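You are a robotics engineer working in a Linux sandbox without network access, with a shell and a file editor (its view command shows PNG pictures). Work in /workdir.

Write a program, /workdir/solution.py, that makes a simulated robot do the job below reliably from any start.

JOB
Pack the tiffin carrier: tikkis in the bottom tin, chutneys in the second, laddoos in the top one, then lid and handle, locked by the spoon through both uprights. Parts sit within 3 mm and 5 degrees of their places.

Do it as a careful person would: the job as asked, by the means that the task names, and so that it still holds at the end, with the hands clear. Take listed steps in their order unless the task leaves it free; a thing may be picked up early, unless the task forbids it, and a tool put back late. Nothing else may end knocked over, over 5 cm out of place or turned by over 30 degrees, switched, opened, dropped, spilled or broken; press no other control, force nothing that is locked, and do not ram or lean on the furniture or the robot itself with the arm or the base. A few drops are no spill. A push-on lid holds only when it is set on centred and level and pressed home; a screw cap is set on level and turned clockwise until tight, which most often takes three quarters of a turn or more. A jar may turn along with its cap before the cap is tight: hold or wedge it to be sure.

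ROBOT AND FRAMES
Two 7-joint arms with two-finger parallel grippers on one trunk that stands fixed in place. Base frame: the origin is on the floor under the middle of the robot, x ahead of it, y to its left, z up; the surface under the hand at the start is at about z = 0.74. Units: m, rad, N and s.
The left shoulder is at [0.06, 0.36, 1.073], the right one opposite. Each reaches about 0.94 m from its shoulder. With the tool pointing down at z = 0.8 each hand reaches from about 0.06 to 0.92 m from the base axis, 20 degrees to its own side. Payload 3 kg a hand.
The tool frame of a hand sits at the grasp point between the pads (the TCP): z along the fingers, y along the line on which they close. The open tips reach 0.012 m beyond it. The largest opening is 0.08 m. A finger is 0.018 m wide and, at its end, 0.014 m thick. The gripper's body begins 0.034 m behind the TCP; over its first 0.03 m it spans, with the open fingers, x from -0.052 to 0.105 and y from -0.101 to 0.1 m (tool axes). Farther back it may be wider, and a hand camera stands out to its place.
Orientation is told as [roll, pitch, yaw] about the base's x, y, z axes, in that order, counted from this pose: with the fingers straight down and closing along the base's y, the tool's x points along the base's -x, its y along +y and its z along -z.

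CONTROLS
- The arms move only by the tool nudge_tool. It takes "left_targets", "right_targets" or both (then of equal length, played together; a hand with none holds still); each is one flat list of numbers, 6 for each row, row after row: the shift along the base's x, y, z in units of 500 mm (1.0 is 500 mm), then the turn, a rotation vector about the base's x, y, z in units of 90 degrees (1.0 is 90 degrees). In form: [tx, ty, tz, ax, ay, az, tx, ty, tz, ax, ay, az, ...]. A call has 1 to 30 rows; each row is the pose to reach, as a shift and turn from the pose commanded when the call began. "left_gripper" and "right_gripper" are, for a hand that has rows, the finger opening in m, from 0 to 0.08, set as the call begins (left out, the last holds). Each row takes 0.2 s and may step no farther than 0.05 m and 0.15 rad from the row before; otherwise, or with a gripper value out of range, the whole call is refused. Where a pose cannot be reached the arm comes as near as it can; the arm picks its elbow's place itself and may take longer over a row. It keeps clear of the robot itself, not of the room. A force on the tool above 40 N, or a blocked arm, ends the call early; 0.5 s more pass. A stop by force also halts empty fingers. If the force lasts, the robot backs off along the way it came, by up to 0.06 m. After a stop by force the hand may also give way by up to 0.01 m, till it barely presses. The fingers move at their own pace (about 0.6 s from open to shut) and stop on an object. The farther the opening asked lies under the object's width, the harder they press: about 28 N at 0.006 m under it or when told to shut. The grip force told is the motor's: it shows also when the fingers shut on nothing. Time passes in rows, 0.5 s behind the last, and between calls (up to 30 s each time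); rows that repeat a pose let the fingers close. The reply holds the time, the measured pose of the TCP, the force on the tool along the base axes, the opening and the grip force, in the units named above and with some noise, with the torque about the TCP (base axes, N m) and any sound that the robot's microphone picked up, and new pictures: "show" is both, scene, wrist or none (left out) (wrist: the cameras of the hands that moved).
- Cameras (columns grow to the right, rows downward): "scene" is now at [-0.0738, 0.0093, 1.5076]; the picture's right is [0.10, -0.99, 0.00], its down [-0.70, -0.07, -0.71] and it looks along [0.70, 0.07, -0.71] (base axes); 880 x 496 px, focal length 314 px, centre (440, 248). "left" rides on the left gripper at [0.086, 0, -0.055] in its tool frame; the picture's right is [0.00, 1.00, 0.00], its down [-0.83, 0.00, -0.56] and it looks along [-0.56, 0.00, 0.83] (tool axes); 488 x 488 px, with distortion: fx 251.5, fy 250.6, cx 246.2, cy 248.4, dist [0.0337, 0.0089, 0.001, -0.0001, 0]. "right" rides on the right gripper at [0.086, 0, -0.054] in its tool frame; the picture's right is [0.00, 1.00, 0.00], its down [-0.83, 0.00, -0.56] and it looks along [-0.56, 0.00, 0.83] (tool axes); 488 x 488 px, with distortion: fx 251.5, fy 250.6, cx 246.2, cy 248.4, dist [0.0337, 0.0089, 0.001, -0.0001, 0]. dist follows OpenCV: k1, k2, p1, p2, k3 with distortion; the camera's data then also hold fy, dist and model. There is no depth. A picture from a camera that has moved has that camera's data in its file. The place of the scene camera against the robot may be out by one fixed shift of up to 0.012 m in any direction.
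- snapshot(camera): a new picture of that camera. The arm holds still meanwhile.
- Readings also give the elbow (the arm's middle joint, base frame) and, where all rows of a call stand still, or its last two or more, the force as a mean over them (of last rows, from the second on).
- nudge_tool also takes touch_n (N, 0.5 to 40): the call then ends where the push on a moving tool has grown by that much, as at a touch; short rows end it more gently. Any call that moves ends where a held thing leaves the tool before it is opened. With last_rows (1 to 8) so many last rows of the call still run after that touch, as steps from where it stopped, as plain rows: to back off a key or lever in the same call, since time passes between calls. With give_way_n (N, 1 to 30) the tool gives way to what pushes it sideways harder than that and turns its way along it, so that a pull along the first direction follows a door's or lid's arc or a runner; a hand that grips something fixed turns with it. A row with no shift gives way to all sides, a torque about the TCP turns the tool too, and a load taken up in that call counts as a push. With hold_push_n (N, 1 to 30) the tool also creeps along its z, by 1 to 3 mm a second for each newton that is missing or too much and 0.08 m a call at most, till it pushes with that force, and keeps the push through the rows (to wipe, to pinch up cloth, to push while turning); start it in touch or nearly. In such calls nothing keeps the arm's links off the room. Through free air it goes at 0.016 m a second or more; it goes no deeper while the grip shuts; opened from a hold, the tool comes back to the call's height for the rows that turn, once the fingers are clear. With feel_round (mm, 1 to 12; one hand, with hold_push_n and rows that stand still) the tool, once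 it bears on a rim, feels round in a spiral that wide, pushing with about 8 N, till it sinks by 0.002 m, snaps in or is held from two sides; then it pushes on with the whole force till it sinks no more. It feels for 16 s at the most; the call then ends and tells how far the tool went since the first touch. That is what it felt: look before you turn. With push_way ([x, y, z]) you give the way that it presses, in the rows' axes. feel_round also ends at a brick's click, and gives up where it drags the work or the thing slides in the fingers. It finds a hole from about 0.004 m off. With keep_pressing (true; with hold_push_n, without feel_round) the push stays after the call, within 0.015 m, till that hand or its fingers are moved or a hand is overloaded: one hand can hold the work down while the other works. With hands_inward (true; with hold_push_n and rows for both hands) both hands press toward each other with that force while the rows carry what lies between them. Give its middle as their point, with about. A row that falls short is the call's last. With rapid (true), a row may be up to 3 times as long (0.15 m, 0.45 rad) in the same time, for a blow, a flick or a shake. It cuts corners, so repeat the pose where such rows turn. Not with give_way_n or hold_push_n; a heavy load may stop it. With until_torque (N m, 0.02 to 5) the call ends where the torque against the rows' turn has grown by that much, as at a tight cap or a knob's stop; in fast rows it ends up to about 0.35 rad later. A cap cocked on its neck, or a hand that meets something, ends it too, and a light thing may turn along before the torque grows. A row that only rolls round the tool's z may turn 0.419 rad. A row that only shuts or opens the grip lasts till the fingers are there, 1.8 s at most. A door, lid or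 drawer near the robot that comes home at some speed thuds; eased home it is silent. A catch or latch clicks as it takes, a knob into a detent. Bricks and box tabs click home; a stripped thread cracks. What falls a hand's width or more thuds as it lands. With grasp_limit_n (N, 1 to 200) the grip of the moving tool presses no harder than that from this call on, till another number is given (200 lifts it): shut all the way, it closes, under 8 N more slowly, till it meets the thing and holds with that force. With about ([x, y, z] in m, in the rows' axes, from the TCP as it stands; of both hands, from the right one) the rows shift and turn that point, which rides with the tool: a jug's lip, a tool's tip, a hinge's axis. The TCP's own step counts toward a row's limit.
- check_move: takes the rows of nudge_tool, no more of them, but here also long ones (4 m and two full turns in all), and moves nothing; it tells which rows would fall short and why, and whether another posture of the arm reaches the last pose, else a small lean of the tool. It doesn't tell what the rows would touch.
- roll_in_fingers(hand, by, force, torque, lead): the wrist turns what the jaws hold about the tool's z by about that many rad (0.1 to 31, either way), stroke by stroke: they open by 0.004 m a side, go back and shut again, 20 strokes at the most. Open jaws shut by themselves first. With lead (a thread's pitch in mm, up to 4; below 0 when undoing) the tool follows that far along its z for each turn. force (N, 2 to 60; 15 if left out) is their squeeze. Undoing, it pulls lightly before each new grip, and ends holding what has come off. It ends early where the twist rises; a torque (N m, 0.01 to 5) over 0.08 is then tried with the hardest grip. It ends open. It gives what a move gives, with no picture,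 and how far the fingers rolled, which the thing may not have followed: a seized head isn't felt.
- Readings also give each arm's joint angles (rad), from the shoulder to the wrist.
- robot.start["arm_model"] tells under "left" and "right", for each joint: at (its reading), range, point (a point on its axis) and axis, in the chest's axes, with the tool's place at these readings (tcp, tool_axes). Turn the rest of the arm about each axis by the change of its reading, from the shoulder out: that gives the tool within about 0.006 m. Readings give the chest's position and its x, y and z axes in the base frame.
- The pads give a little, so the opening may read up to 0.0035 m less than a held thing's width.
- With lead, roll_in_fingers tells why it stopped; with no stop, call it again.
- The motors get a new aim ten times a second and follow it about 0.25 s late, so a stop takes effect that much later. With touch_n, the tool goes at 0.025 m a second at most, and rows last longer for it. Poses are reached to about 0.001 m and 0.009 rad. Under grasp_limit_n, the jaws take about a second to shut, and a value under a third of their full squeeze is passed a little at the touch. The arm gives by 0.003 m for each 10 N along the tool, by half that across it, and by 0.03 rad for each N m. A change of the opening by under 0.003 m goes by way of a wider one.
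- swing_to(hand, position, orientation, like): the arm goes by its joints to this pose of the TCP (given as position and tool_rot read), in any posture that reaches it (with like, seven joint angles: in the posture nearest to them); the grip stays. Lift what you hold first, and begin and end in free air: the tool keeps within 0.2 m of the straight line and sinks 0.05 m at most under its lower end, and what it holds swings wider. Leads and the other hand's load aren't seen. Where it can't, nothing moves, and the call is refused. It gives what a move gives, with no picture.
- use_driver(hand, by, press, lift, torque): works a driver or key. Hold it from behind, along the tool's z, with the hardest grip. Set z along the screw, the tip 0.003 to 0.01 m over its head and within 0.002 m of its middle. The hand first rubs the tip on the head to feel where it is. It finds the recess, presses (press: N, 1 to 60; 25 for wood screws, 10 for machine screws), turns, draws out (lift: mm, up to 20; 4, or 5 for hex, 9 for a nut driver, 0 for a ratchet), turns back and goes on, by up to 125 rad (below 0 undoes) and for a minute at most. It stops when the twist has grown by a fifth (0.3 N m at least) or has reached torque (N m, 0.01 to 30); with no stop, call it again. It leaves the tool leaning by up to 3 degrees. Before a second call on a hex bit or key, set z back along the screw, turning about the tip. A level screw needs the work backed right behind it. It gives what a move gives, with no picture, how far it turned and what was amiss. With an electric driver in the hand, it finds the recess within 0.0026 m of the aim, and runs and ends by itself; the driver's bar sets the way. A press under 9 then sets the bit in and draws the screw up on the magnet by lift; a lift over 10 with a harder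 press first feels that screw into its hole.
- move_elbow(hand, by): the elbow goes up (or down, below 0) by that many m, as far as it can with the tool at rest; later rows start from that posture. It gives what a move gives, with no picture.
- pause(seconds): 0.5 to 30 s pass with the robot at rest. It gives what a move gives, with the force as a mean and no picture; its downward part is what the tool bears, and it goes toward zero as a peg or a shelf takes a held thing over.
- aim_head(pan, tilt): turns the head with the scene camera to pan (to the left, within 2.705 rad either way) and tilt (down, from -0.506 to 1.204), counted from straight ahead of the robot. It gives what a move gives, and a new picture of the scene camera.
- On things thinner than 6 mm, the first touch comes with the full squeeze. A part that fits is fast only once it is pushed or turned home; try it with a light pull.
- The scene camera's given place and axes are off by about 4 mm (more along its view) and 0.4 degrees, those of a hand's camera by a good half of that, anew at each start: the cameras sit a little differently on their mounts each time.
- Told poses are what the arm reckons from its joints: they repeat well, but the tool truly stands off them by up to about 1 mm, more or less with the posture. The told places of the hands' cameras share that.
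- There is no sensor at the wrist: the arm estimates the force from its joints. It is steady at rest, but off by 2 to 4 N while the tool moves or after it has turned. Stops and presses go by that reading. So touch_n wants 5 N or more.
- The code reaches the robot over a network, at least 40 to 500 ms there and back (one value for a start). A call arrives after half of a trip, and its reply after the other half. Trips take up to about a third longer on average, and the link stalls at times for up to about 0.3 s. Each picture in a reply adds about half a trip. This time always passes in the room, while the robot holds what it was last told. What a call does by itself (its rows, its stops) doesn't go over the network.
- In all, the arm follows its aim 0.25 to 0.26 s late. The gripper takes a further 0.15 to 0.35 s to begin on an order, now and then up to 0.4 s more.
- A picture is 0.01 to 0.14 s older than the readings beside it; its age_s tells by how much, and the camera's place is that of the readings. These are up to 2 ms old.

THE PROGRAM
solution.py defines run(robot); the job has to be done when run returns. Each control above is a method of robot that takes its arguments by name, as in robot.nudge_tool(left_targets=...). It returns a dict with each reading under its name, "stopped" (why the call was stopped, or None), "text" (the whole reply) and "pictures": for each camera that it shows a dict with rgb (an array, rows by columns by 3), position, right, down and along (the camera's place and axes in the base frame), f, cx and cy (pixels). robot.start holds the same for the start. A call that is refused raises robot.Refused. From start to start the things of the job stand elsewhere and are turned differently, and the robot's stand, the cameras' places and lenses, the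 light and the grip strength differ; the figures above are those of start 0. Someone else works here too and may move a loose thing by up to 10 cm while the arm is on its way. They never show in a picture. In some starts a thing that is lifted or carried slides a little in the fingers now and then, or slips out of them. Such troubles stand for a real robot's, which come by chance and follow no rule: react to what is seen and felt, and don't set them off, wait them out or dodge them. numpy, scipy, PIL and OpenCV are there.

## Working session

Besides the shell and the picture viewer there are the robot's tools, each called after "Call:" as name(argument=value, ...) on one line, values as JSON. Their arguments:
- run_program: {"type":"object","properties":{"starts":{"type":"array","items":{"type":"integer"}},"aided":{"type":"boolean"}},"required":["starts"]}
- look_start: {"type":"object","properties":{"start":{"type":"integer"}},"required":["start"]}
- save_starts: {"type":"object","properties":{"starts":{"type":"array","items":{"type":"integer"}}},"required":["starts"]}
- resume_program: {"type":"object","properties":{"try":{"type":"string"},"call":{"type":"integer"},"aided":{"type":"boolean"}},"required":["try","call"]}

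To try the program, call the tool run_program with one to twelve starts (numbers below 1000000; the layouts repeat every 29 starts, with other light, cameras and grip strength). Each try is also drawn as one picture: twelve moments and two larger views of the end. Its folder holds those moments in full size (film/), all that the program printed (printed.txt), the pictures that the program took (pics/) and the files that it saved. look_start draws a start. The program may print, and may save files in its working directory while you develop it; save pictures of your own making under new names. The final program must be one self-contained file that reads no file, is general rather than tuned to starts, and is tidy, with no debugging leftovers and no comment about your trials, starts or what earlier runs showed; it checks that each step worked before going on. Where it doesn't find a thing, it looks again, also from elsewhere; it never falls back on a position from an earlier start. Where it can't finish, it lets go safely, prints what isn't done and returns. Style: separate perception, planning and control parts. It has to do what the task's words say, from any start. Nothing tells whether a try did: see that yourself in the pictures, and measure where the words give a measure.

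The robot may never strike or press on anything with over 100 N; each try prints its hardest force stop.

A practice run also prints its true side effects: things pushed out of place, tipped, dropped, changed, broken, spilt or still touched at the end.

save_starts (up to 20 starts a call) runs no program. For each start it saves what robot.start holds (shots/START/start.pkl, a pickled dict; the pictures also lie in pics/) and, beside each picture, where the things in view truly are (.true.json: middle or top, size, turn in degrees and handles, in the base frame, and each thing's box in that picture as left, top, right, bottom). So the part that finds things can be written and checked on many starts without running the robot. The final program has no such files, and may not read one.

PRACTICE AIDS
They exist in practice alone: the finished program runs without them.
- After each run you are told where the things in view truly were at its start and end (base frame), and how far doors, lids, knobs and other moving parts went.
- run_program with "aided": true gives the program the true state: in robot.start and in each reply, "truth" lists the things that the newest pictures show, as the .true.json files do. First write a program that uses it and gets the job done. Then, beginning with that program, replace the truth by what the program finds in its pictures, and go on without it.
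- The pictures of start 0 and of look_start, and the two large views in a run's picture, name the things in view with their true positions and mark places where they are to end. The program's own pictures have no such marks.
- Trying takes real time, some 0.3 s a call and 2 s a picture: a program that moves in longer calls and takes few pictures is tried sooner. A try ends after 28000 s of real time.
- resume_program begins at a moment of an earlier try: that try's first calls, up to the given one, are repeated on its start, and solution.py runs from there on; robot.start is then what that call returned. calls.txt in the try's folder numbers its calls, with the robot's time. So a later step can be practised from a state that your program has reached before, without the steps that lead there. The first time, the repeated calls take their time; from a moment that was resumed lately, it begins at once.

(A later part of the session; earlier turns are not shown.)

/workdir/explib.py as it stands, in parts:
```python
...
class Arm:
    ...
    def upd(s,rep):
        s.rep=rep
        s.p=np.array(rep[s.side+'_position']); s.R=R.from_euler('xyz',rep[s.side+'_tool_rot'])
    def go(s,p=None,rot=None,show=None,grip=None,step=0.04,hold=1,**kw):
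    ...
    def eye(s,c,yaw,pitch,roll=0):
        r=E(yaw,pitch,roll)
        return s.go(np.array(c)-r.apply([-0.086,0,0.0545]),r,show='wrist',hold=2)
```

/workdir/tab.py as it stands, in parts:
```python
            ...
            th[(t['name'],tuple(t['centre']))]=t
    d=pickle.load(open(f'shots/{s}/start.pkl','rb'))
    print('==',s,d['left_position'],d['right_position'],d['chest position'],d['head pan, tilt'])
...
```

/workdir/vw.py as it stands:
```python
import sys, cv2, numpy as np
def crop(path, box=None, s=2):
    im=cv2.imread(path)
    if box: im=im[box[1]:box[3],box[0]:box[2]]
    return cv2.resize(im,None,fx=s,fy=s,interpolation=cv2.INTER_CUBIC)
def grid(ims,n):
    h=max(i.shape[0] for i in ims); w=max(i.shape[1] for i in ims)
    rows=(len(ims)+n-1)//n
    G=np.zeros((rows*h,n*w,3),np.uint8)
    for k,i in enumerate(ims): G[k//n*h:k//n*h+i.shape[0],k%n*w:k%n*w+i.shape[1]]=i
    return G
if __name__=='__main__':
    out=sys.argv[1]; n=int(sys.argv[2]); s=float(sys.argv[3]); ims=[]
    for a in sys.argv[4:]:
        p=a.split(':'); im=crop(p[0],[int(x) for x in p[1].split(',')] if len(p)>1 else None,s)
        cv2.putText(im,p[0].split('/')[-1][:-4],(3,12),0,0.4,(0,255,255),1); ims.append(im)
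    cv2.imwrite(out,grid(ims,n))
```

```bash
cd /workdir; P=runs/005_start1/pics; grep -E '^(l|r) \[' runs/005_start1/printed.txt | cut -c1-130 | head -64; ls $P/*right.png | wc -l;  python3 vw.py v/a.png 4 1 $(ls $P/*right.png | sed -n 2,17p)
```

```text
r [ 0.78 -0.2   0.92] e [ 0.  -0.3  0. ] [0. 0. 0.] F [-0.7, -2.4, 0.7] w 0.0799 0.1  2.6
r [ 0.858 -0.245  0.808] e [-0.1  0.1 -0.2] [ 2. -2.  0.] F [1.3, -2.6, 0.6] w 0.0799 0.1  4.5
r [ 0.858 -0.1    0.808] e [ -1.4 -22.9   0.1] [ 2. -2.  0.] F [1.5, -1.0, -0.8] w 0.0799 0.0  6.3
r [ 0.82 -0.2   0.9 ] e [ 0.3 -1.1  0.4] [-5. -3.  2.] F [0.2, -1.6, -0.3] w 0.0799 0.0  8.3
r [ 0.82 -0.31  0.9 ] e [ 0.3 -0.3 -0.1] [-5. -3.  2.] F [-1.8, -1.3, 1.2] w 0.0799 0.0  10.0
r [ 0.812 -0.3    0.826] e [0.8 0.1 0.3] [-3. -1. -1.] F [2.7, -2.0, -0.8] w 0.0799 0.0  12.5
r [ 0.8  -0.31  0.9 ] e [ 0.  -0.2 -0.2] [-6. -2. -0.] F [-1.2, -0.8, -2.8] w 0.0799 0.1  15.0
r [ 0.78 -0.29  0.87] e [ 0.3 -0.5  0.1] [0. 0. 0.] F [2.2, -4.3, 2.4] w 0.0799 0.0  18.5
r [ 0.76  -0.271  0.822] e [ 0.7 -0.2 -0.3] [-0. -1. -5.] F [2.9, -5.1, 2.7] w 0.0799 0.1  21.0
r [ 0.82  -0.291  0.822] e [ 0.4 -0.2 -0.5] [-0.  0. -4.] F [2.6, -5.4, 2.7] w 0.0799 0.0  22.6
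r [ 0.82  -0.225  0.811] e [ 0.3 -0.6 -0.3] [ 4.  2. -4.] F [2.0, -5.4, 2.7] w 0.0799 0.1  25.4
r [ 0.82  -0.145  0.811] e [ 0.1 -0.7 -0.1] [ 4.  2. -4.] F [1.3, -5.7, 2.2] w 0.0799 0.1  27.0
r [ 0.82  -0.054  0.826] e [ -1.7 -50.9  -7.3] [-94.  -7.   3.] F [1.5, -5.2, -1.0] w 0.0799 0.1  28.4
r [ 0.76 -0.15  0.9 ] e [ 0.1 -0.3  0.5] [-5.  3.  2.] F [4.1, -5.1, 0.6] w 0.0799 0.0  30.4
r [ 0.76  -0.205  0.831] e [-0.4  0.4 -0.1] [2. 5. 0.] F [2.6, -5.2, 2.4] w 0.0799 0.1  32.2
r [ 0.76  -0.065  0.831] e [-0.2  0.2 -0.6] [-3.  3. -0.] F [3.5, -4.5, 0.6] w 0.0799 0.1  34.2
r [0.63 0.   1.  ] e [-0.3 -0.3 -0.5] [-0.  2.  0.] F [1.8, -2.9, 1.8] w 0.0799 0.0  36.5
r [0.63  0.074 0.939] e [ 0.2  0.4 -0.2] [2. 5. 1.] F [3.4, -5.5, 1.9] w 0.0799 0.1  39.2
r [0.59  0.074 0.939] e [ 0.  -0.6 -0.2] [0. 5. 1.] F [3.5, -4.5, 0.0] w 0.0799 0.0  40.9
r [0.67  0.074 0.939] e [ 0.2  0.2 -0.6] [0. 5. 1.] F [4.1, -6.4, 1.2] w 0.0799 0.0  42.7
r [0.63 0.05 0.96] e [ 0.1  0.  -0.8] [-4. -2. -3.] F [4.4, -3.0, 1.0] w 0.0799 0.1  44.4
r [0.63  0.129 0.942] e [ 0.5 -0.  -0.4] [-1.  5.  1.] F [3.7, -3.8, 1.5] w 0.0799 0.0  46.1
r [0.6   0.129 0.942] e [ 0.6 -0.  -0.1] [-1.  5.  1.] F [3.6, -5.3, 0.9] w 0.0799 0.2  47.5
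r [ 0.6  -0.05  1.  ] e [-0.4  0.2 -1. ] [-1.  5.  1.] F [2.7, -4.3, 1.0] w 0.0799 0.0  49.5
r [0.58  0.019 0.842] e [-0.1  0.2 -0.7] [-1.  5.  1.] F [4.4, -5.4, 2.1] w 0.0799 0.1  51.6
r [ 0.6  -0.15  1.05] e [ 0.  -0.4 -0.9] [-3.  5.  1.] F [3.4, -5.4, 0.3] w 0.0799 0.0  54.1
l [0.85 0.1  1.  ] e [-1.2  0.3 -0.4] [-3.  3.  1.] F [-0.2, -1.1, 0.6] w 0.0799 0.1  56.6
l [0.952 0.05  0.895] e [-35.8  17.5  36.5] [-1.  2.  1.] F [1.0, 0.2, 1.5] w 0.0799 0.0  58.1
l [0.952 0.1   0.895] e [-34.3 -30.   34.5] [-2. -0.  1.] F [0.7, -0.2, 1.1] w 0.0799 0.0  59.1
l [0.952 0.2   0.935] e [-0.2  0.5 -1. ] [-1.  2.  1.] F [-0.3, -0.1, 1.5] w 0.0799 0.1  61.1
l [0.961 0.1   0.98 ] e [ -9.7  82.5 -37.4] [ 2. 44.  1.] F [-0.8, -2.3, 1.5] w 0.0799 0.0  62.4
l [0.7  0.3  1.03] e [-0.3  0.2 -0.2] [-2. -7. -2.] F [-0.1, -0.7, 0.2] w 0.0799 0.1  65.3
r [0.6   0.043 1.121] e [ 0.2 -0.2 -0.4] [1. 3. 0.] F [3.1, -6.7, 0.9] w 0.0799 0.1  67.7
l [0.6  0.27 1.03] e [-0.5 -0.2 -0.5] [-2. -2. -2.] F [1.7, 0.4, 0.1] w 0.0799 0.0  69.5
l [0.6  0.27 1.03] e [-0.4  0.1 -0.4] [-2.  5.  2.] F [0.7, -0.9, 0.7] w 0.0799 0.1  73.5
l [0.6  0.27 1.03] e [-0.3 -0.7 -0.5] [ 4. -0. -2.] F [0.4, -0.3, 3.1] w 0.0799 0.1  77.6
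l [0.561 0.357 0.9  ] e [ 0.  -0.1 -0.1] [-0.  2.  2.] F [0.5, -0.8, 4.5] w 0.0302 0.1  81.4
l [0.561 0.357 0.788] e [-0.2  0.1 -0.3] [ 0.  2. -0.] F [0.3, 0.8, 1.3] w 0.0302 0.1  83.1
l [0.561 0.357 0.788] e [-0.1  0.1 -0.3] [ 0. -2.  2.] F [0.8, 1.6, 1.5] w 0.0029 41.8  84.7
l [0.561 0.357 0.9  ] e [-0.3 -0.6 -0.3] [ 0.  3. -0.] F [-0.1, 0.4, 1.2] w 0.0029 42.1  86.3
l [0.535 0.27  1.11 ] e [ 0.2 -0.3 -0.4] [ 0.  3. -0.] F [-0.5, -0.9, 0.7] w 0.0029 41.8  88.8
l [0.535 0.19  1.115] e [ 0.3 -0.3 -0.4] [ 0.  3. -0.] F [-0.6, -1.5, 1.0] w 0.0029 41.8  90.9
l [0.535 0.19  1.15 ] e [ 0.3 -0.1 -0.3] [ 0.  3. -0.] F [-1.0, -0.6, -1.3] w 0.0029 42.2  94.3
l [0.561 0.357 0.9  ] e [ 0.1  0.2 -0.3] [ 0.  3. -0.] F [-0.4, -1.3, 1.2] w 0.0029 42.0  97.2
l [0.561 0.357 0.8  ] e [-0.1  0.1 -0.2] [ 0.  3. -0.] F [0.2, -1.3, 1.8] w 0.0029 42.1  98.7
l [0.561 0.357 0.78 ] e [0.5 0.  7.7] [-0. -5. -0.] F [0.7, 0.5, 0.1] w 0.0029 41.9 stopped in row 2 (left hand): the force on the
l [0.562 0.357 0.788] e [0.1 0.  0. ] [0. 0. 0.] F [1.8, 0.6, -1.0] w 0.0299 0.1  101.8
l [0.561 0.357 0.9  ] e [-0.1 -0.4 -0.3] [0. 0. 0.] F [-0.2, 0.0, -2.1] w 0.0299 0.1  103.3
l [0.788 0.55  0.85 ] e [-0.2  0.1 -0.7] [0. 2. 0.] F [-0.3, 1.8, -1.3] w 0.0299 0.0  105.8
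l [0.788 0.55  0.769] e [-0.1 -0.1 -0.5] [0. 0. 0.] F [0.6, 0.6, -0.8] w 0.0299 0.0  107.5
l [0.788 0.55  0.769] e [ 0.1 -0.2  0.3] [-0. -4. -1.] F [0.2, 0.3, 0.1] w 0.0058 42.1  109.3
l [0.788 0.55  0.87 ] e [0.2 0.3 0.2] [0. 2. 0.] F [-0.5, 0.2, -2.0] w 0.0058 42.1  111.0
l [0.535 0.27  1.088] e [ 0.1  0.4 -0.4] [0. 2. 0.] F [0.4, -0.2, -1.7] w 0.0058 41.6  114.4
l [0.535 0.19  1.096] e [-0.1 -0.1 -0.3] [0. 2. 0.] F [0.1, -0.2, -2.4] w 0.0058 41.8  116.2
l [0.535 0.19  1.13 ] e [-0.8 -0.2  0. ] [0. 2. 0.] F [-0.2, -0.7, -2.6] w 0.0058 42.0  117.8
l [0.6  0.35 1.05] e [ 0.2  1.  -0.2] [0. 2. 0.] F [1.3, 0.4, -2.0] w 0.0058 42.1  120.1
l [0.788 0.55  0.85 ] e [-0.1  0.3 -0.4] [0. 2. 0.] F [-0.4, 0.0, -3.0] w 0.0058 41.8  122.8
l [0.788 0.55  0.78 ] e [-0.5  0.  -0.4] [0. 2. 0.] F [0.3, -0.6, -3.4] w 0.0058 41.9  124.1
l [0.788 0.55  0.76 ] e [ 0.3  0.2 10.1] [-0. -9. -0.] F [-0.8, 1.2, 1.4] w 0.0058 42.0 stopped in row 1 (left hand): the force on
l [0.788 0.55  0.77 ] e [-0.5  0.  -0.7] [-2.  7. -0.] F [-1.1, 0.3, 1.3] w 0.0295 0.1  127.2
l [0.788 0.55  0.87 ] e [ 0.  -0.1 -0.1] [-2.  7. -0.] F [-0.8, -0.1, 0.0] w 0.0295 0.0  128.7
r [ 0.6  -0.2   1.05] e [ 0.2 -0.1 -0.5] [ 5.  2. -7.] F [2.2, -6.4, 0.9] w 0.0799 0.0  131.3
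l [0.622 0.242 0.97 ] e [ 0.  -0.  -0.3] [-10.  -5.   3.] F [-1.0, 2.4, -2.4] w 0.0295 0.1  134.8
l [0.622 0.242 0.885] e [-0.2 -0.  -0.6] [-10.  -1.   1.] F [-0.9, 0.9, -0.7] w 0.0295 0.1  136.4
26
```

View /workdir/v/a.png

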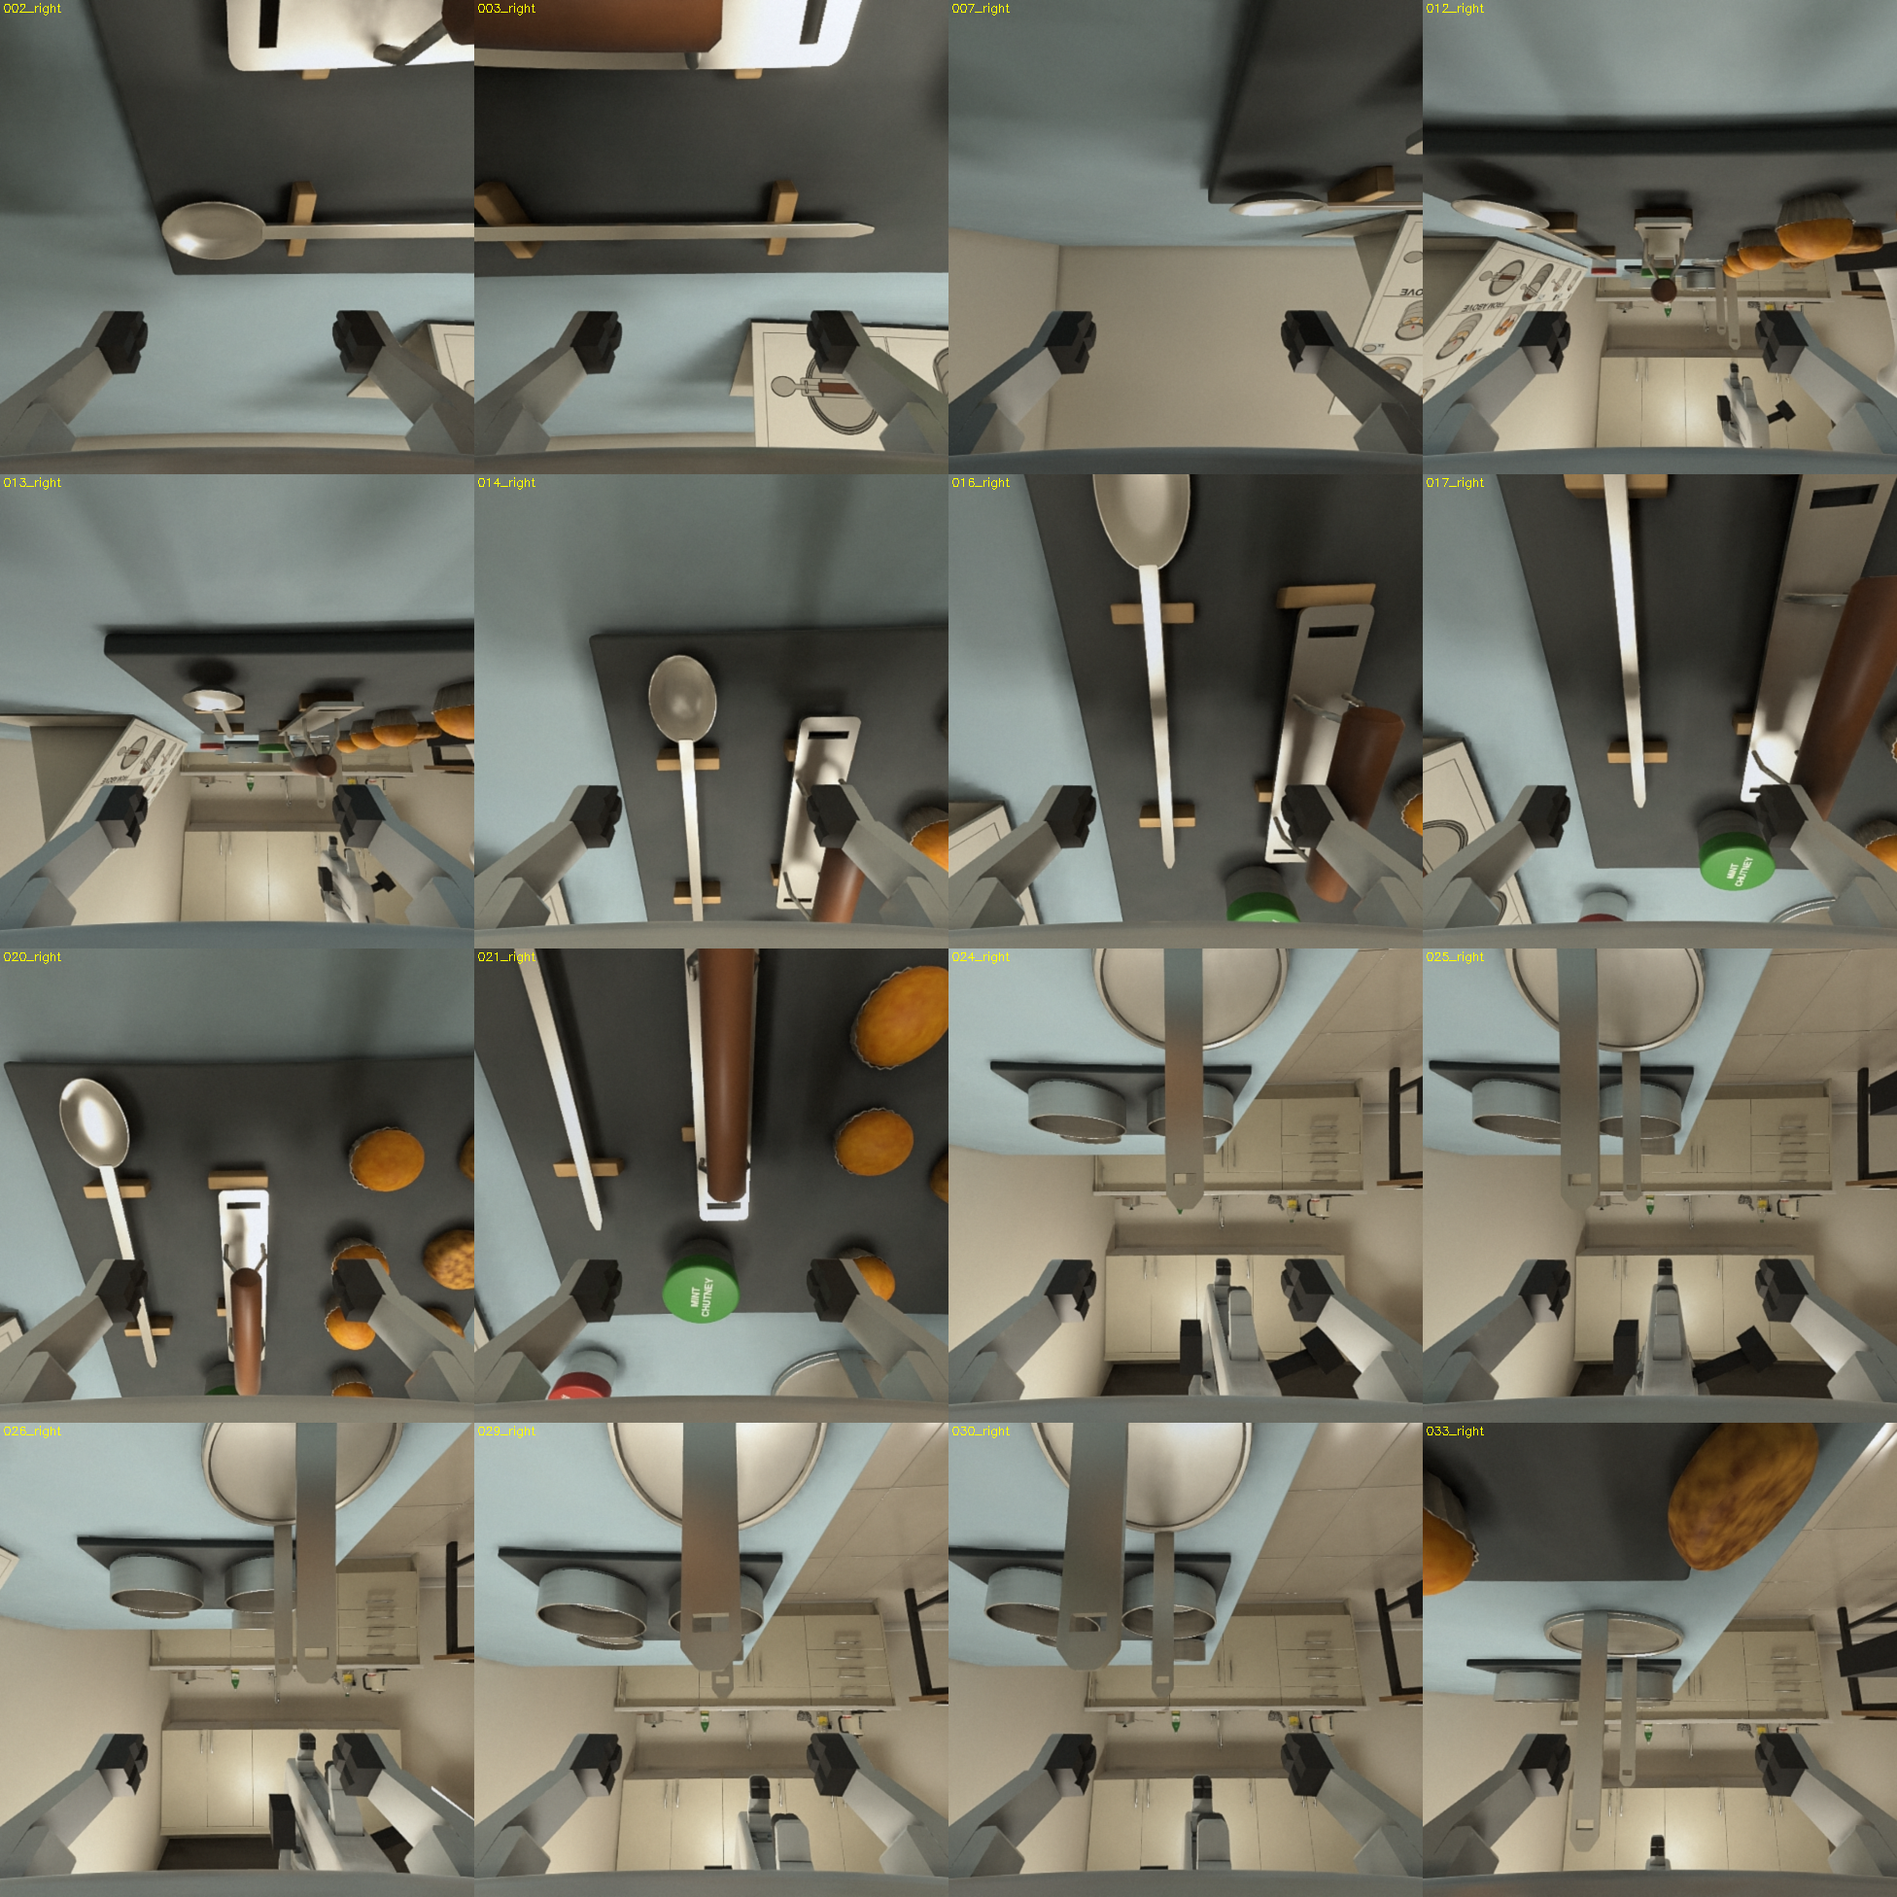

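```bash
cd /workdir; P=runs/005_start1/pics; ls $P/*left.png | xargs -n1 basename | tr '\n' ' ';  python3 vw.py v/a.png 4 1 $(ls $P/*right.png | sed -n 19,26p);  python3 vw.py v/b.png 5 0.8 $(ls $P/*left.png | sed -n '2,3p;6,9p;11,14p;16,20p')
```

```text
000_left.png 037_left.png 038_left.png 039_left.png 040_left.png 052_left.png 054_left.png 055_left.png 056_left.png 057_left.png 072_left.png 074_left.png 075_left.png 076_left.png 077_left.png 092_left.png 093_left.png 094_left.png 095_left.png 097_left.png 101_left.png 
```

View /workdir/v/a.png

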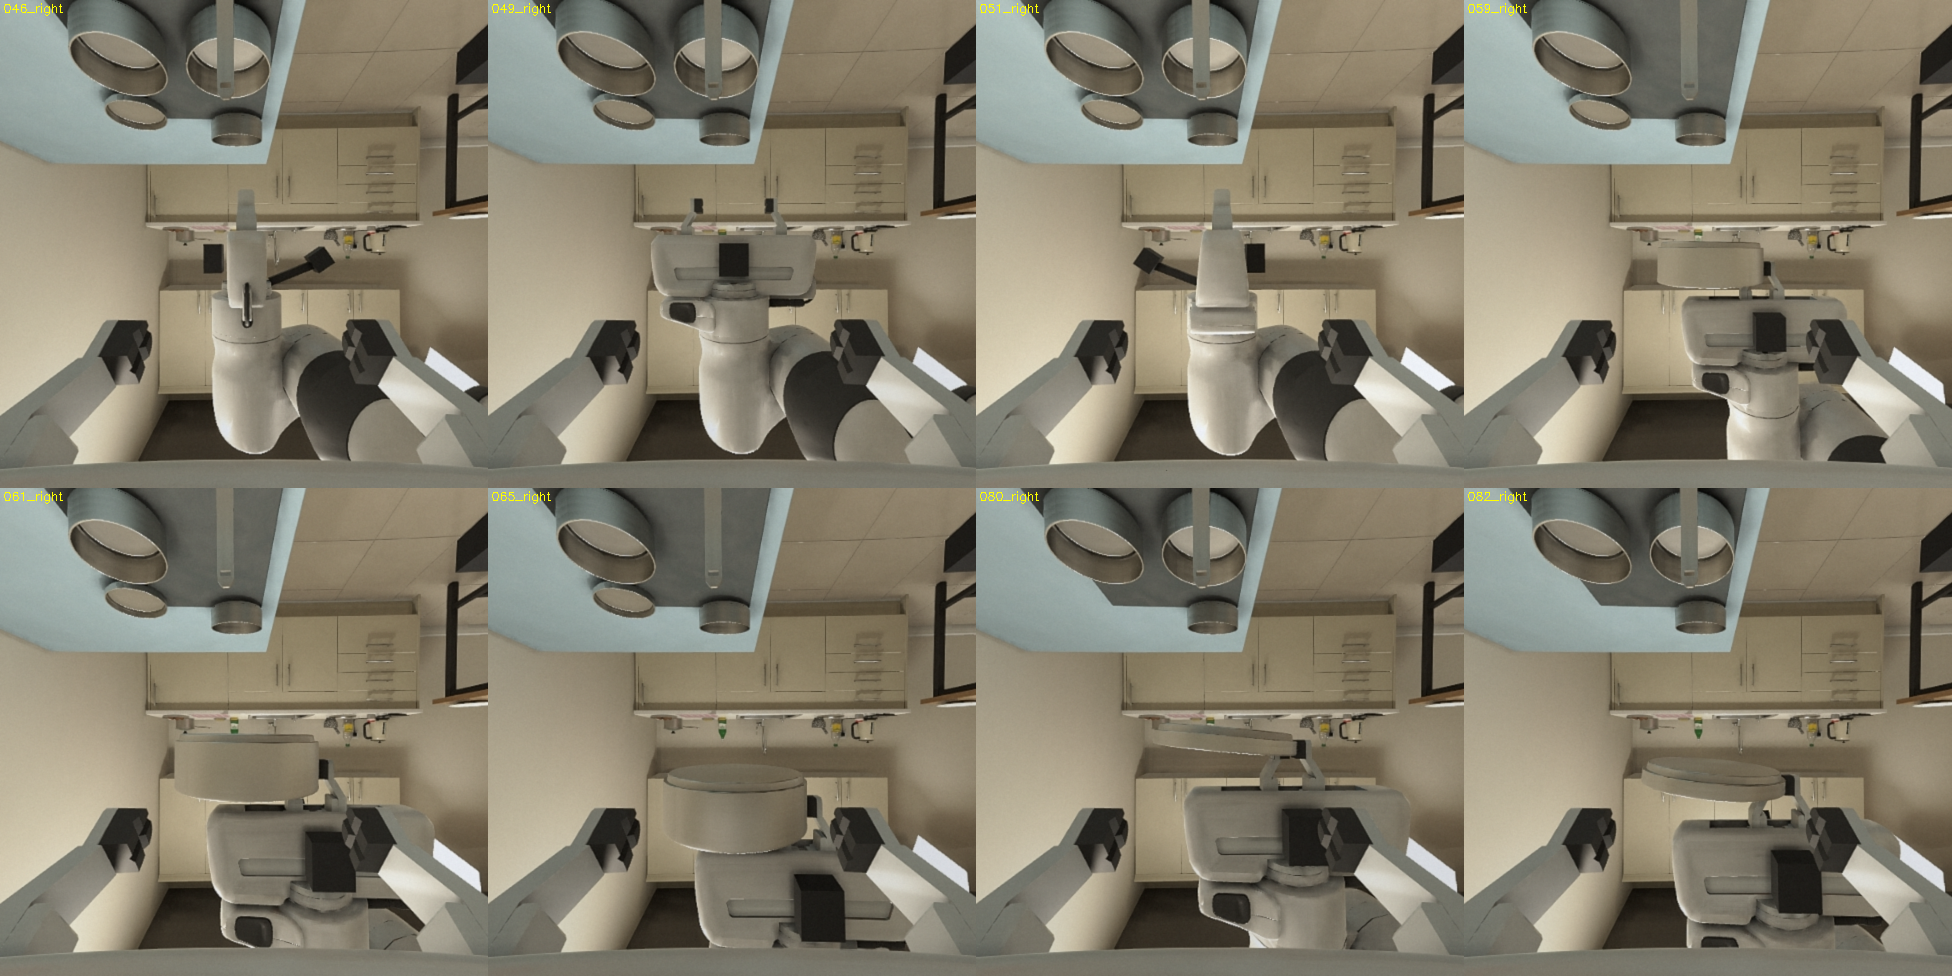

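View /workdir/v/b.png

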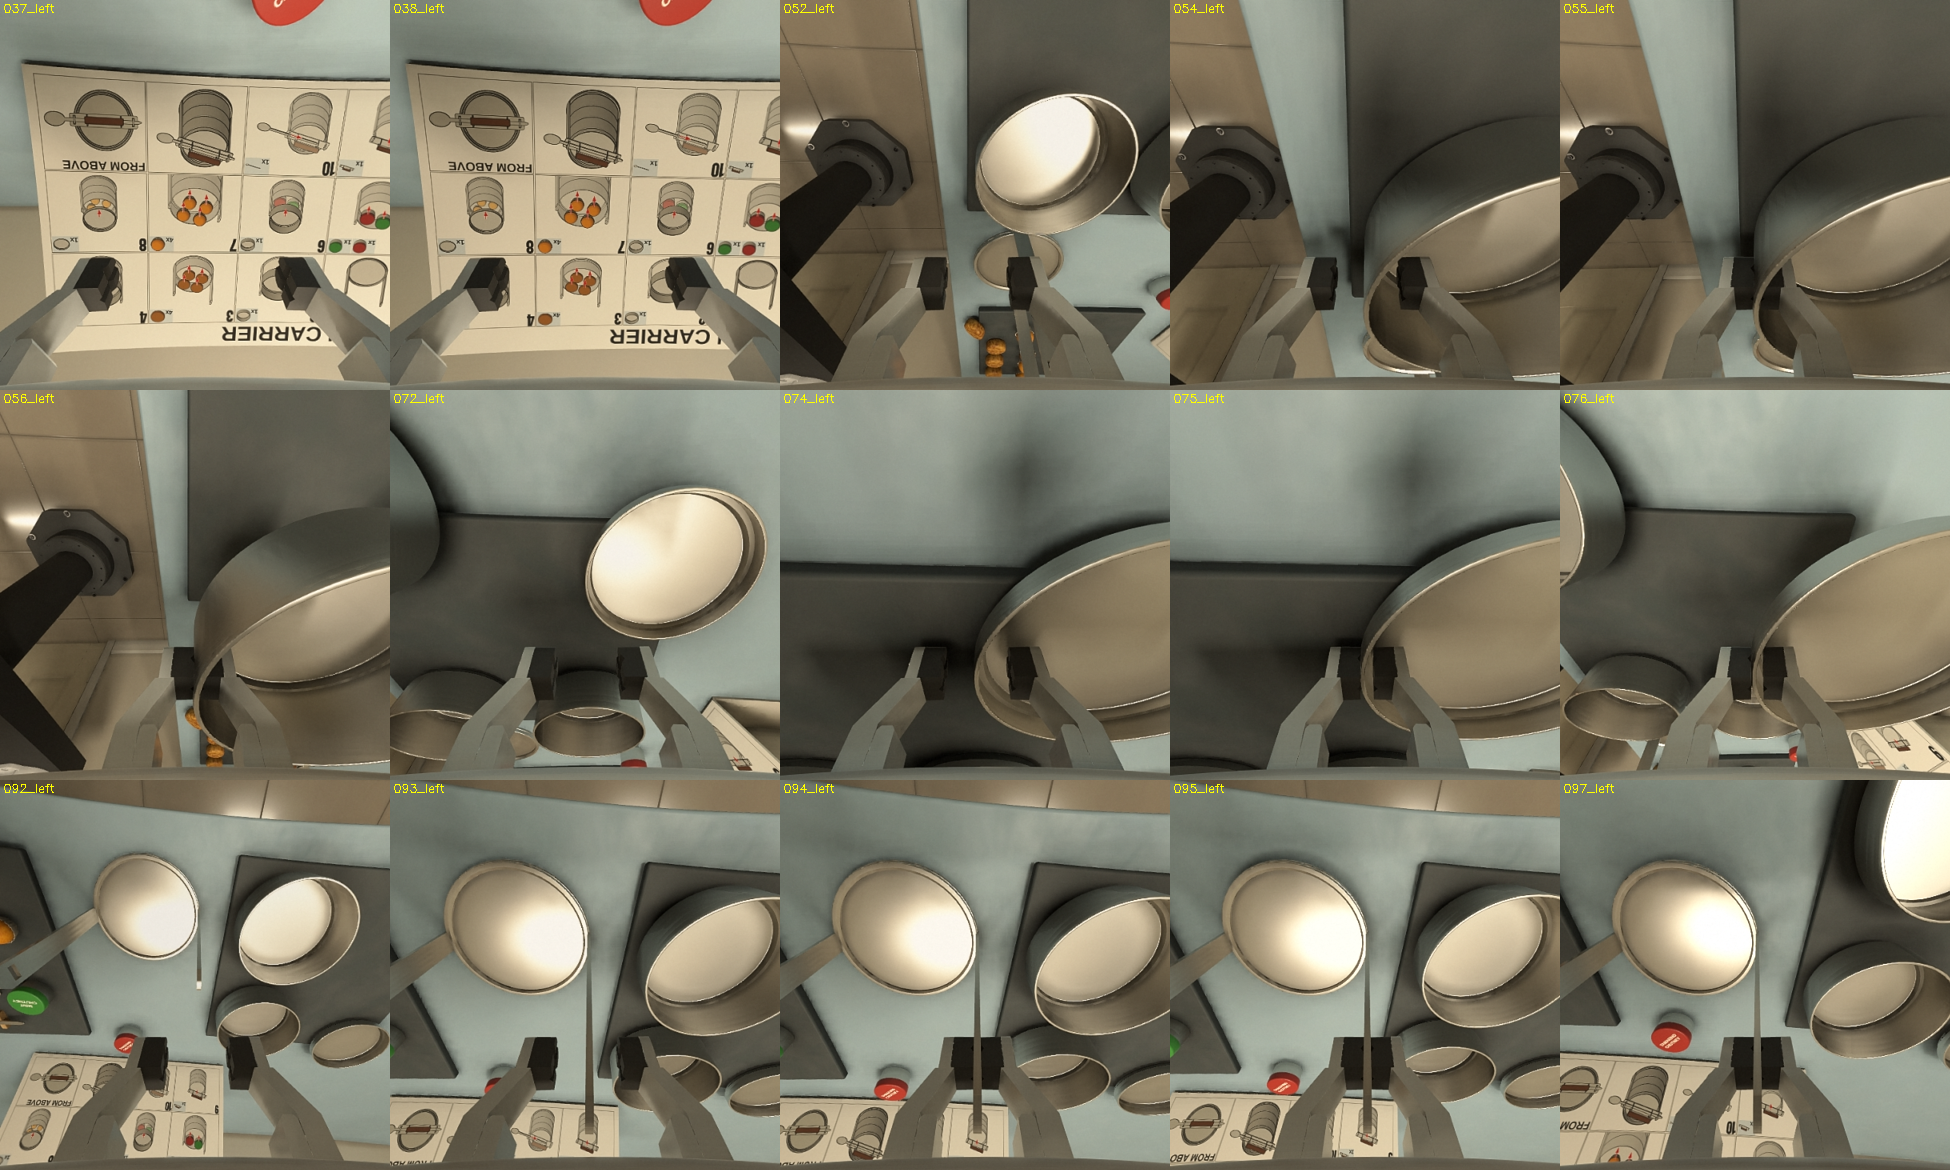

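```bash
cd /workdir; cat > geo.py <<'E'
import numpy as np, cv2, json, glob, pickle, os
from scipy.spatial.transform import Rotation as Rot
from scipy.optimize import least_squares
from vw import grid
np.set_printoptions(precision=4,suppress=True,linewidth=160)
DELTA={'left':np.zeros(6),'right':np.zeros(6),'scene':np.zeros(6)}
if os.path.exists('delta1.pkl'): DELTA.update(pickle.load(open('delta1.pkl','rb')))
class Cam:
    def __init__(s,path,delta=None):
        if not path.endswith('.png'):
            r,n=path.split('/'); path=glob.glob(f'runs/{r}_*/pics/{n}*.png')[0]
        s.path=path; j=json.load(open(path[:-4]+'.json')); s.side=path[:-4].split('_')[-1]
        s.bgr=cv2.imread(path); s.o0=np.array(j['position']); s.R0=Rot.from_matrix(np.array([j['right'],j['down'],j['along']]).T).as_matrix()
        s.K=np.array([[j['f'],0,j['cx']],[0,j.get('fy',j['f']),j['cy']],[0,0,1]]); s.dist=np.array(j.get('dist',[0]*5),float)
        s.set(DELTA[s.side] if delta is None else delta)
    def set(s,d):
        s.o=s.o0+s.R0@d[:3]; s.R=s.R0@Rot.from_rotvec(d[3:]).as_matrix()
    def norm(s,uv):
        x=cv2.undistortPoints(np.array(uv,float).reshape(-1,1,2),s.K,s.dist).reshape(-1,2)
        x=np.c_[x,np.ones(len(x))]; return x/np.linalg.norm(x,axis=1)[:,None]
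    def ray(s,uv): return s.norm(uv)@s.R.T
    def proj(s,P):
        P=np.array(P,float); q=(P-s.o)@s.R; x=q[...,0]/q[...,2]; y=q[...,1]/q[...,2]; r2=x*x+y*y; k1,k2,p1,p2,k3=s.dist
        g=1+r2*(k1+r2*k2)
        return np.stack([s.K[0,0]*(x*g+2*p1*x*y+p2*(r2+2*x*x))+s.K[0,2], s.K[1,1]*(y*g+p1*(r2+2*y*y)+2*p2*x*y)+s.K[1,2]],-1)
    def plane(s,uv,z):
        d=s.ray(uv); return s.o+d*((z-s.o[2])/d[:,2])[:,None]
    def rect(s,c,a,b,ra,rb,res,tick=0.005):
        """image of plane through c; a to right, b up"""
        A=np.arange(ra[0],ra[1],res); B=np.arange(rb[1],rb[0],-res)
        P=np.array(c)+A[None,:,None]*np.array(a)+B[:,None,None]*np.array(b)
        uv=s.proj(P).astype(np.float32)
        im=cv2.remap(s.bgr,uv[...,0],uv[...,1],cv2.INTER_CUBIC)
        if tick:
            for t in np.arange(np.ceil(ra[0]/tick),ra[1]/tick):
                x=int(round((t*tick-ra[0])/res))
                cv2.putText(im,f'{t*tick*1e3:.0f}',(x-6,10),0,0.33,(0,255,255),1)
                for u in np.arange(np.ceil(rb[0]/tick),rb[1]/tick):
                    y=int(round((rb[1]-u*tick)/res)); cv2.circle(im,(x,y),1,(0,0,255),-1); cv2.putText(im,f'{u*tick*1e3:.0f}',(0,y+3),0,0.33,(0,255,255),1)
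        return im
def tri(obs):
    A=np.zeros((3,3)); b=np.zeros(3)
    for c,uv in obs:
        d=c.ray([uv])[0]; M=np.eye(3)-np.outer(d,d); A+=M; b+=M@c.o
    X=np.linalg.solve(A,b); return X,[np.round(c.proj(X)-uv,1) for c,uv in obs]
E
cat > cal.py <<'E'
from geo import *
import sys
paths=sorted(glob.glob('runs/004_start1/pics/*t.png')+glob.glob('runs/005_start1/pics/0[0-4]*t.png'))
cams=[Cam(p,np.zeros(6)) for p in paths]
sift=cv2.SIFT_create(contrastThreshold=0.015,enable_precise_upscale=True)
for c in cams:
    m=np.full((488,488),255,np.uint8); m[312:,:160]=0; m[312:,335:]=0; m[450:]=0
    k,c.d=sift.detectAndCompute(cv2.cvtColor(c.bgr,cv2.COLOR_BGR2GRAY),m)
    c.uv=np.array([x.pt for x in k]); c.n=c.norm(c.uv); c.sz=np.array([x.size for x in k])
bf=cv2.BFMatcher(); pairs=[]
def epi(a,b,ia,ib):
    da=a.n[ia]@a.R.T; db=b.n[ib]@b.R.T; t=b.o-a.o
    return 251*np.einsum('ij,ij->i',np.cross(da,t),db)/np.sqrt((np.cross(da,t)**2).sum(1)+(np.cross(db,t)**2).sum(1))
for i,a in enumerate(cams):
    for j,b in enumerate(cams[:i]):
        if np.linalg.norm(a.o-b.o)<0.025: continue
        ms=[m for m,n in bf.knnMatch(a.d,b.d,k=2) if m.distance<0.7*n.distance and a.sz[m.queryIdx]<8 and b.sz[m.trainIdx]<8]
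        if len(ms)<8: continue
        ia=np.array([m.queryIdx for m in ms]); ib=np.array([m.trainIdx for m in ms])
        ok=np.abs(epi(a,b,ia,ib))<4
        if ok.sum()>=8: pairs.append((a,b,ia[ok],ib[ok]))
print(len(pairs),sum(len(p[2]) for p in pairs))
def res(x,ps):
    for c in cams: c.set(x[:6] if c.side=='left' else x[6:])
    return np.concatenate([epi(*p) for p in ps]+[x/np.array([.002]*3+[.004]*3+[.002]*3+[.004]*3)*0.3])
print(np.median(np.abs(res(np.zeros(12),pairs))))
for ps in (pairs[::2],pairs[1::2],[p for p in pairs if p[0].side==p[1].side],pairs):
    r=least_squares(res,np.zeros(12),loss='cauchy',f_scale=0.3,x_scale=0.001,args=(ps,))
    print(r.x*1e3,np.median(np.abs(r.fun)))
pickle.dump({'left':r.x[:6],'right':r.x[6:]},open('delta1.pkl','wb'))
E
time python3 cal.py
```

```text
151 5097
0.3673392987687336
[ 0.4363  1.1647  2.033  -1.8426  6.8099  5.1872 -0.0633 -0.2371 -0.8289  1.69    1.6545  1.3375] 0.1957110838239462
[ 0.8234  1.8841  2.1469 -1.807   6.7087  4.4821  0.3544  1.6743  0.5296  2.3389  3.5472  1.0783] 0.17344616811630442
[ 1.0781  1.7713  2.0591 -1.9083  6.7367  4.8315 -0.0369  0.3432  0.5761  1.8959  2.2593  1.0538] 0.18832728685530886
[ 0.6418  1.5547  2.1007 -1.8784  6.7482  4.8206  0.0255  0.718   0.0828  1.8059  2.7127  1.0518] 0.1864199600887217
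real	0m25.019s
user	0m26.804s
sys	0m1.336s
```

```bash
cd /workdir; cat > fing.py <<'E'
from geo import *
DOWN=np.diag([-1.,1,-1])
ims=[];M=[];W=[]
for s in range(29):
    d=pickle.load(open(f'shots/{s}/start.pkl','rb'))
    for c in ['left','right']:
        p=d['pictures'][c]; Rt=Rot.from_euler('xyz',d[c+'_tool_rot']).as_matrix()@DOWN
        M.append(np.r_[Rt.T@(p['position']-d[c+'_position']),Rt.T@p['right'],Rt.T@p['along']])
        g=cv2.cvtColor(p['rgb'],cv2.COLOR_RGB2GRAY).astype(np.float32); ims.append(np.log(g+15))
M=np.array(M); print(M[::2].mean(0),M[::2].std(0)); print(M[1::2].mean(0),M[1::2].std(0))
out=[]
for box in [(85,305,170,400),(325,305,410,400)]:
    x0,y0,x1,y1=box
    ref=ims[3][y0:y1,x0:x1]; off=np.zeros(2)
    for it in range(3):
        sh=[];acc=[]
        for g in ims:
            f=lambda a:np.minimum(a,np.percentile(a[a<1e9],3)+0.7)
            r=cv2.matchTemplate(f(g[y0-20:y1+20,x0-20:x1+20]),f(ref),cv2.TM_CCOEFF_NORMED); y,x=np.unravel_index(r.argmax(),r.shape)
            dx=x-20+0.5*(r[y,x-1]-r[y,x+1])/(r[y,x-1]-2*r[y,x]+r[y,x+1]); dy=y-20+0.5*(r[y-1,x]-r[y+1,x])/(r[y-1,x]-2*r[y,x]+r[y+1,x]); sh.append([dx,dy])
        sh=np.array(sh); sh-=sh.mean(0)
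        full=np.median([cv2.warpAffine(g,np.float32([[1,0,-a],[0,1,-b]]),(488,488),flags=cv2.INTER_CUBIC,borderMode=cv2.BORDER_REPLICATE) for g,(a,b) in zip(ims,sh)],0).astype(np.float32)
        ref=full[y0:y1,x0:x1]
    W.append(sh)
    im=cv2.resize(np.clip((ref-3.2)*110,0,255).astype(np.uint8),None,fx=10,fy=10,interpolation=cv2.INTER_CUBIC); im=cv2.cvtColor(im,cv2.COLOR_GRAY2BGR)
    for x in range(x0+5,x1,10):
        cv2.putText(im,str(x),((x-x0)*10-8,12),0,0.4,(0,0,255))
        for y in range(y0+5,y1,10): cv2.circle(im,((x-x0)*10+4,(y-y0)*10+4),2,(0,0,255),-1); cv2.putText(im,str(y),(0,(y-y0)*10+8),0,0.4,(0,0,255))
    out.append(im)
W=np.hstack(W); print(W.std(0),W[::2].mean(0),W[1::2].mean(0),(W[:,0]-W[:,2]).std(),(W[:,1]-W[:,3]).std()); print(W[:8]); print(M[:4])
cv2.imwrite('v/a.png',grid(out,2))
E
python3 fing.py
```

```text
[ 0.0857  0.     -0.0544 -0.      1.      0.0003 -0.5624 -0.0003  0.8269] [0.0005 0.0005 0.0001 0.001  0.     0.001  0.0008 0.001  0.0005]
[ 0.0856  0.     -0.0541 -0.      1.      0.0002 -0.5623 -0.0002  0.8269] [0.0006 0.0006 0.0002 0.001  0.     0.001  0.0008 0.0008 0.0006]
[5.1714 4.938  5.7448 4.5986] [ 0.737  -0.6887  0.9566  0.0809] [-0.737   0.6887 -0.9566 -0.0809] 8.596406019817664 1.1441138134616808
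[[  3.9744  -7.8869  -0.6785  -7.7955]
 [ -7.0349  -0.0526   3.9257  -0.7306]
 [ -1.9129   1.9002   3.0947   1.3938]
 [  2.7049  -0.4244   0.0126  -1.0498]
 [  3.1273  -8.9838  -2.134   -7.4502]
 [  3.7948   0.7373  -2.4365   0.9576]
 [ -1.1188   2.8367   5.7451   5.0635]
 [-10.1103   4.2562  -8.2843   2.2691]]
[[ 0.0854  0.0004 -0.0546  0.0027  1.     -0.0003 -0.5608  0.0017  0.828 ]
 [ 0.086  -0.0008 -0.0542  0.002   1.     -0.0003 -0.5612  0.0013  0.8277]
 [ 0.0864 -0.0006 -0.0545 -0.0003  1.      0.0004 -0.5624 -0.0005  0.8268]
 [ 0.085   0.0008 -0.054  -0.0012  1.      0.0008 -0.5632 -0.0014  0.8263]]
```

View /workdir/v/a.png

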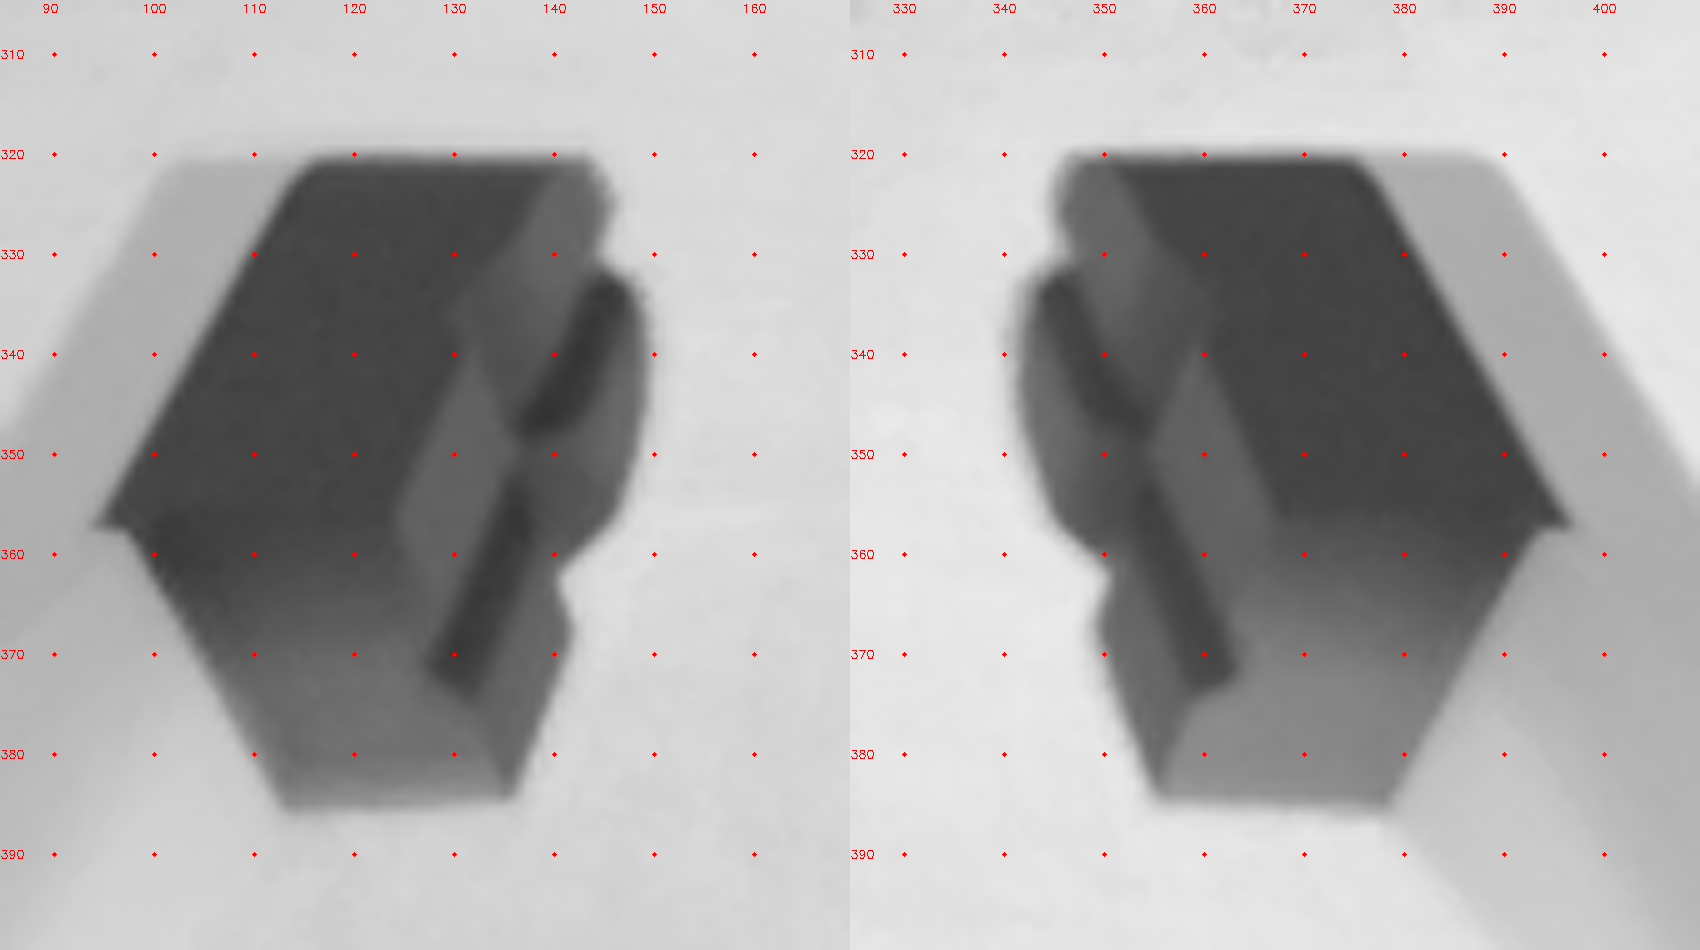

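```bash
cd /workdir; python3 - <<'E'
from geo import *
c=Cam('004/000_left'); c.o=np.array([0.08565,0,-0.0543]); a=np.array([-0.5623,0,0.8269]); r=np.array([0,1.,0]); c.R=np.array([r,np.cross(a,r),a]).T
for uv,x in [((115.3,320.3),.00875),((94,357.5),.00875),((139,320.3),.00875),((376.5,320),.00875),((397,357.5),.00875),((97.5,358),.00875),((393,358),.00875),((112.8,386),-.00875),((378.5,386),-.00875),((136,384.5),-.00875),((355,384.5),-.00875),((142,367),-.00875),((349,367),-.00875),((101,321),.00875),((389,320.5),.00875),((124,357),.00875),((367,357),.00875)]:
    d=c.ray([uv])[0]; print(uv,(c.o+d*(x-c.o[0])/d[0])*1e3)
E
```

```text
(115.3, 320.3) [  8.75   -49.6093  10.2102]
(94, 357.5) [  8.75   -49.8268  -4.8849]
(139, 320.3) [  8.75   -40.7188  10.0866]
(376.5, 320) [ 8.75   49.46   10.3426]
(397, 357.5) [ 8.75   49.3914 -4.904 ]
(97.5, 358) [  8.75   -48.6117  -5.088 ]
(393, 358) [ 8.75   48.015  -5.1105]
(112.8, 386) [ -8.75   -48.6724  -4.9975]
(378.5, 386) [-8.75   48.291  -5.0162]
(136, 384.5) [ -8.75   -40.4835  -4.6428]
(355, 384.5) [-8.75   39.9853 -4.6604]
(142, 367) [ -8.75   -40.6568   1.9932]
(349, 367) [-8.75   40.1255  1.9769]
(101, 321) [  8.75   -54.7816   9.9671]
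(389, 320.5) [ 8.75   54.0185 10.1805]
(124, 357) [  8.75   -40.1973  -4.9143]
(367, 357) [ 8.75   39.7526 -4.9296]
```

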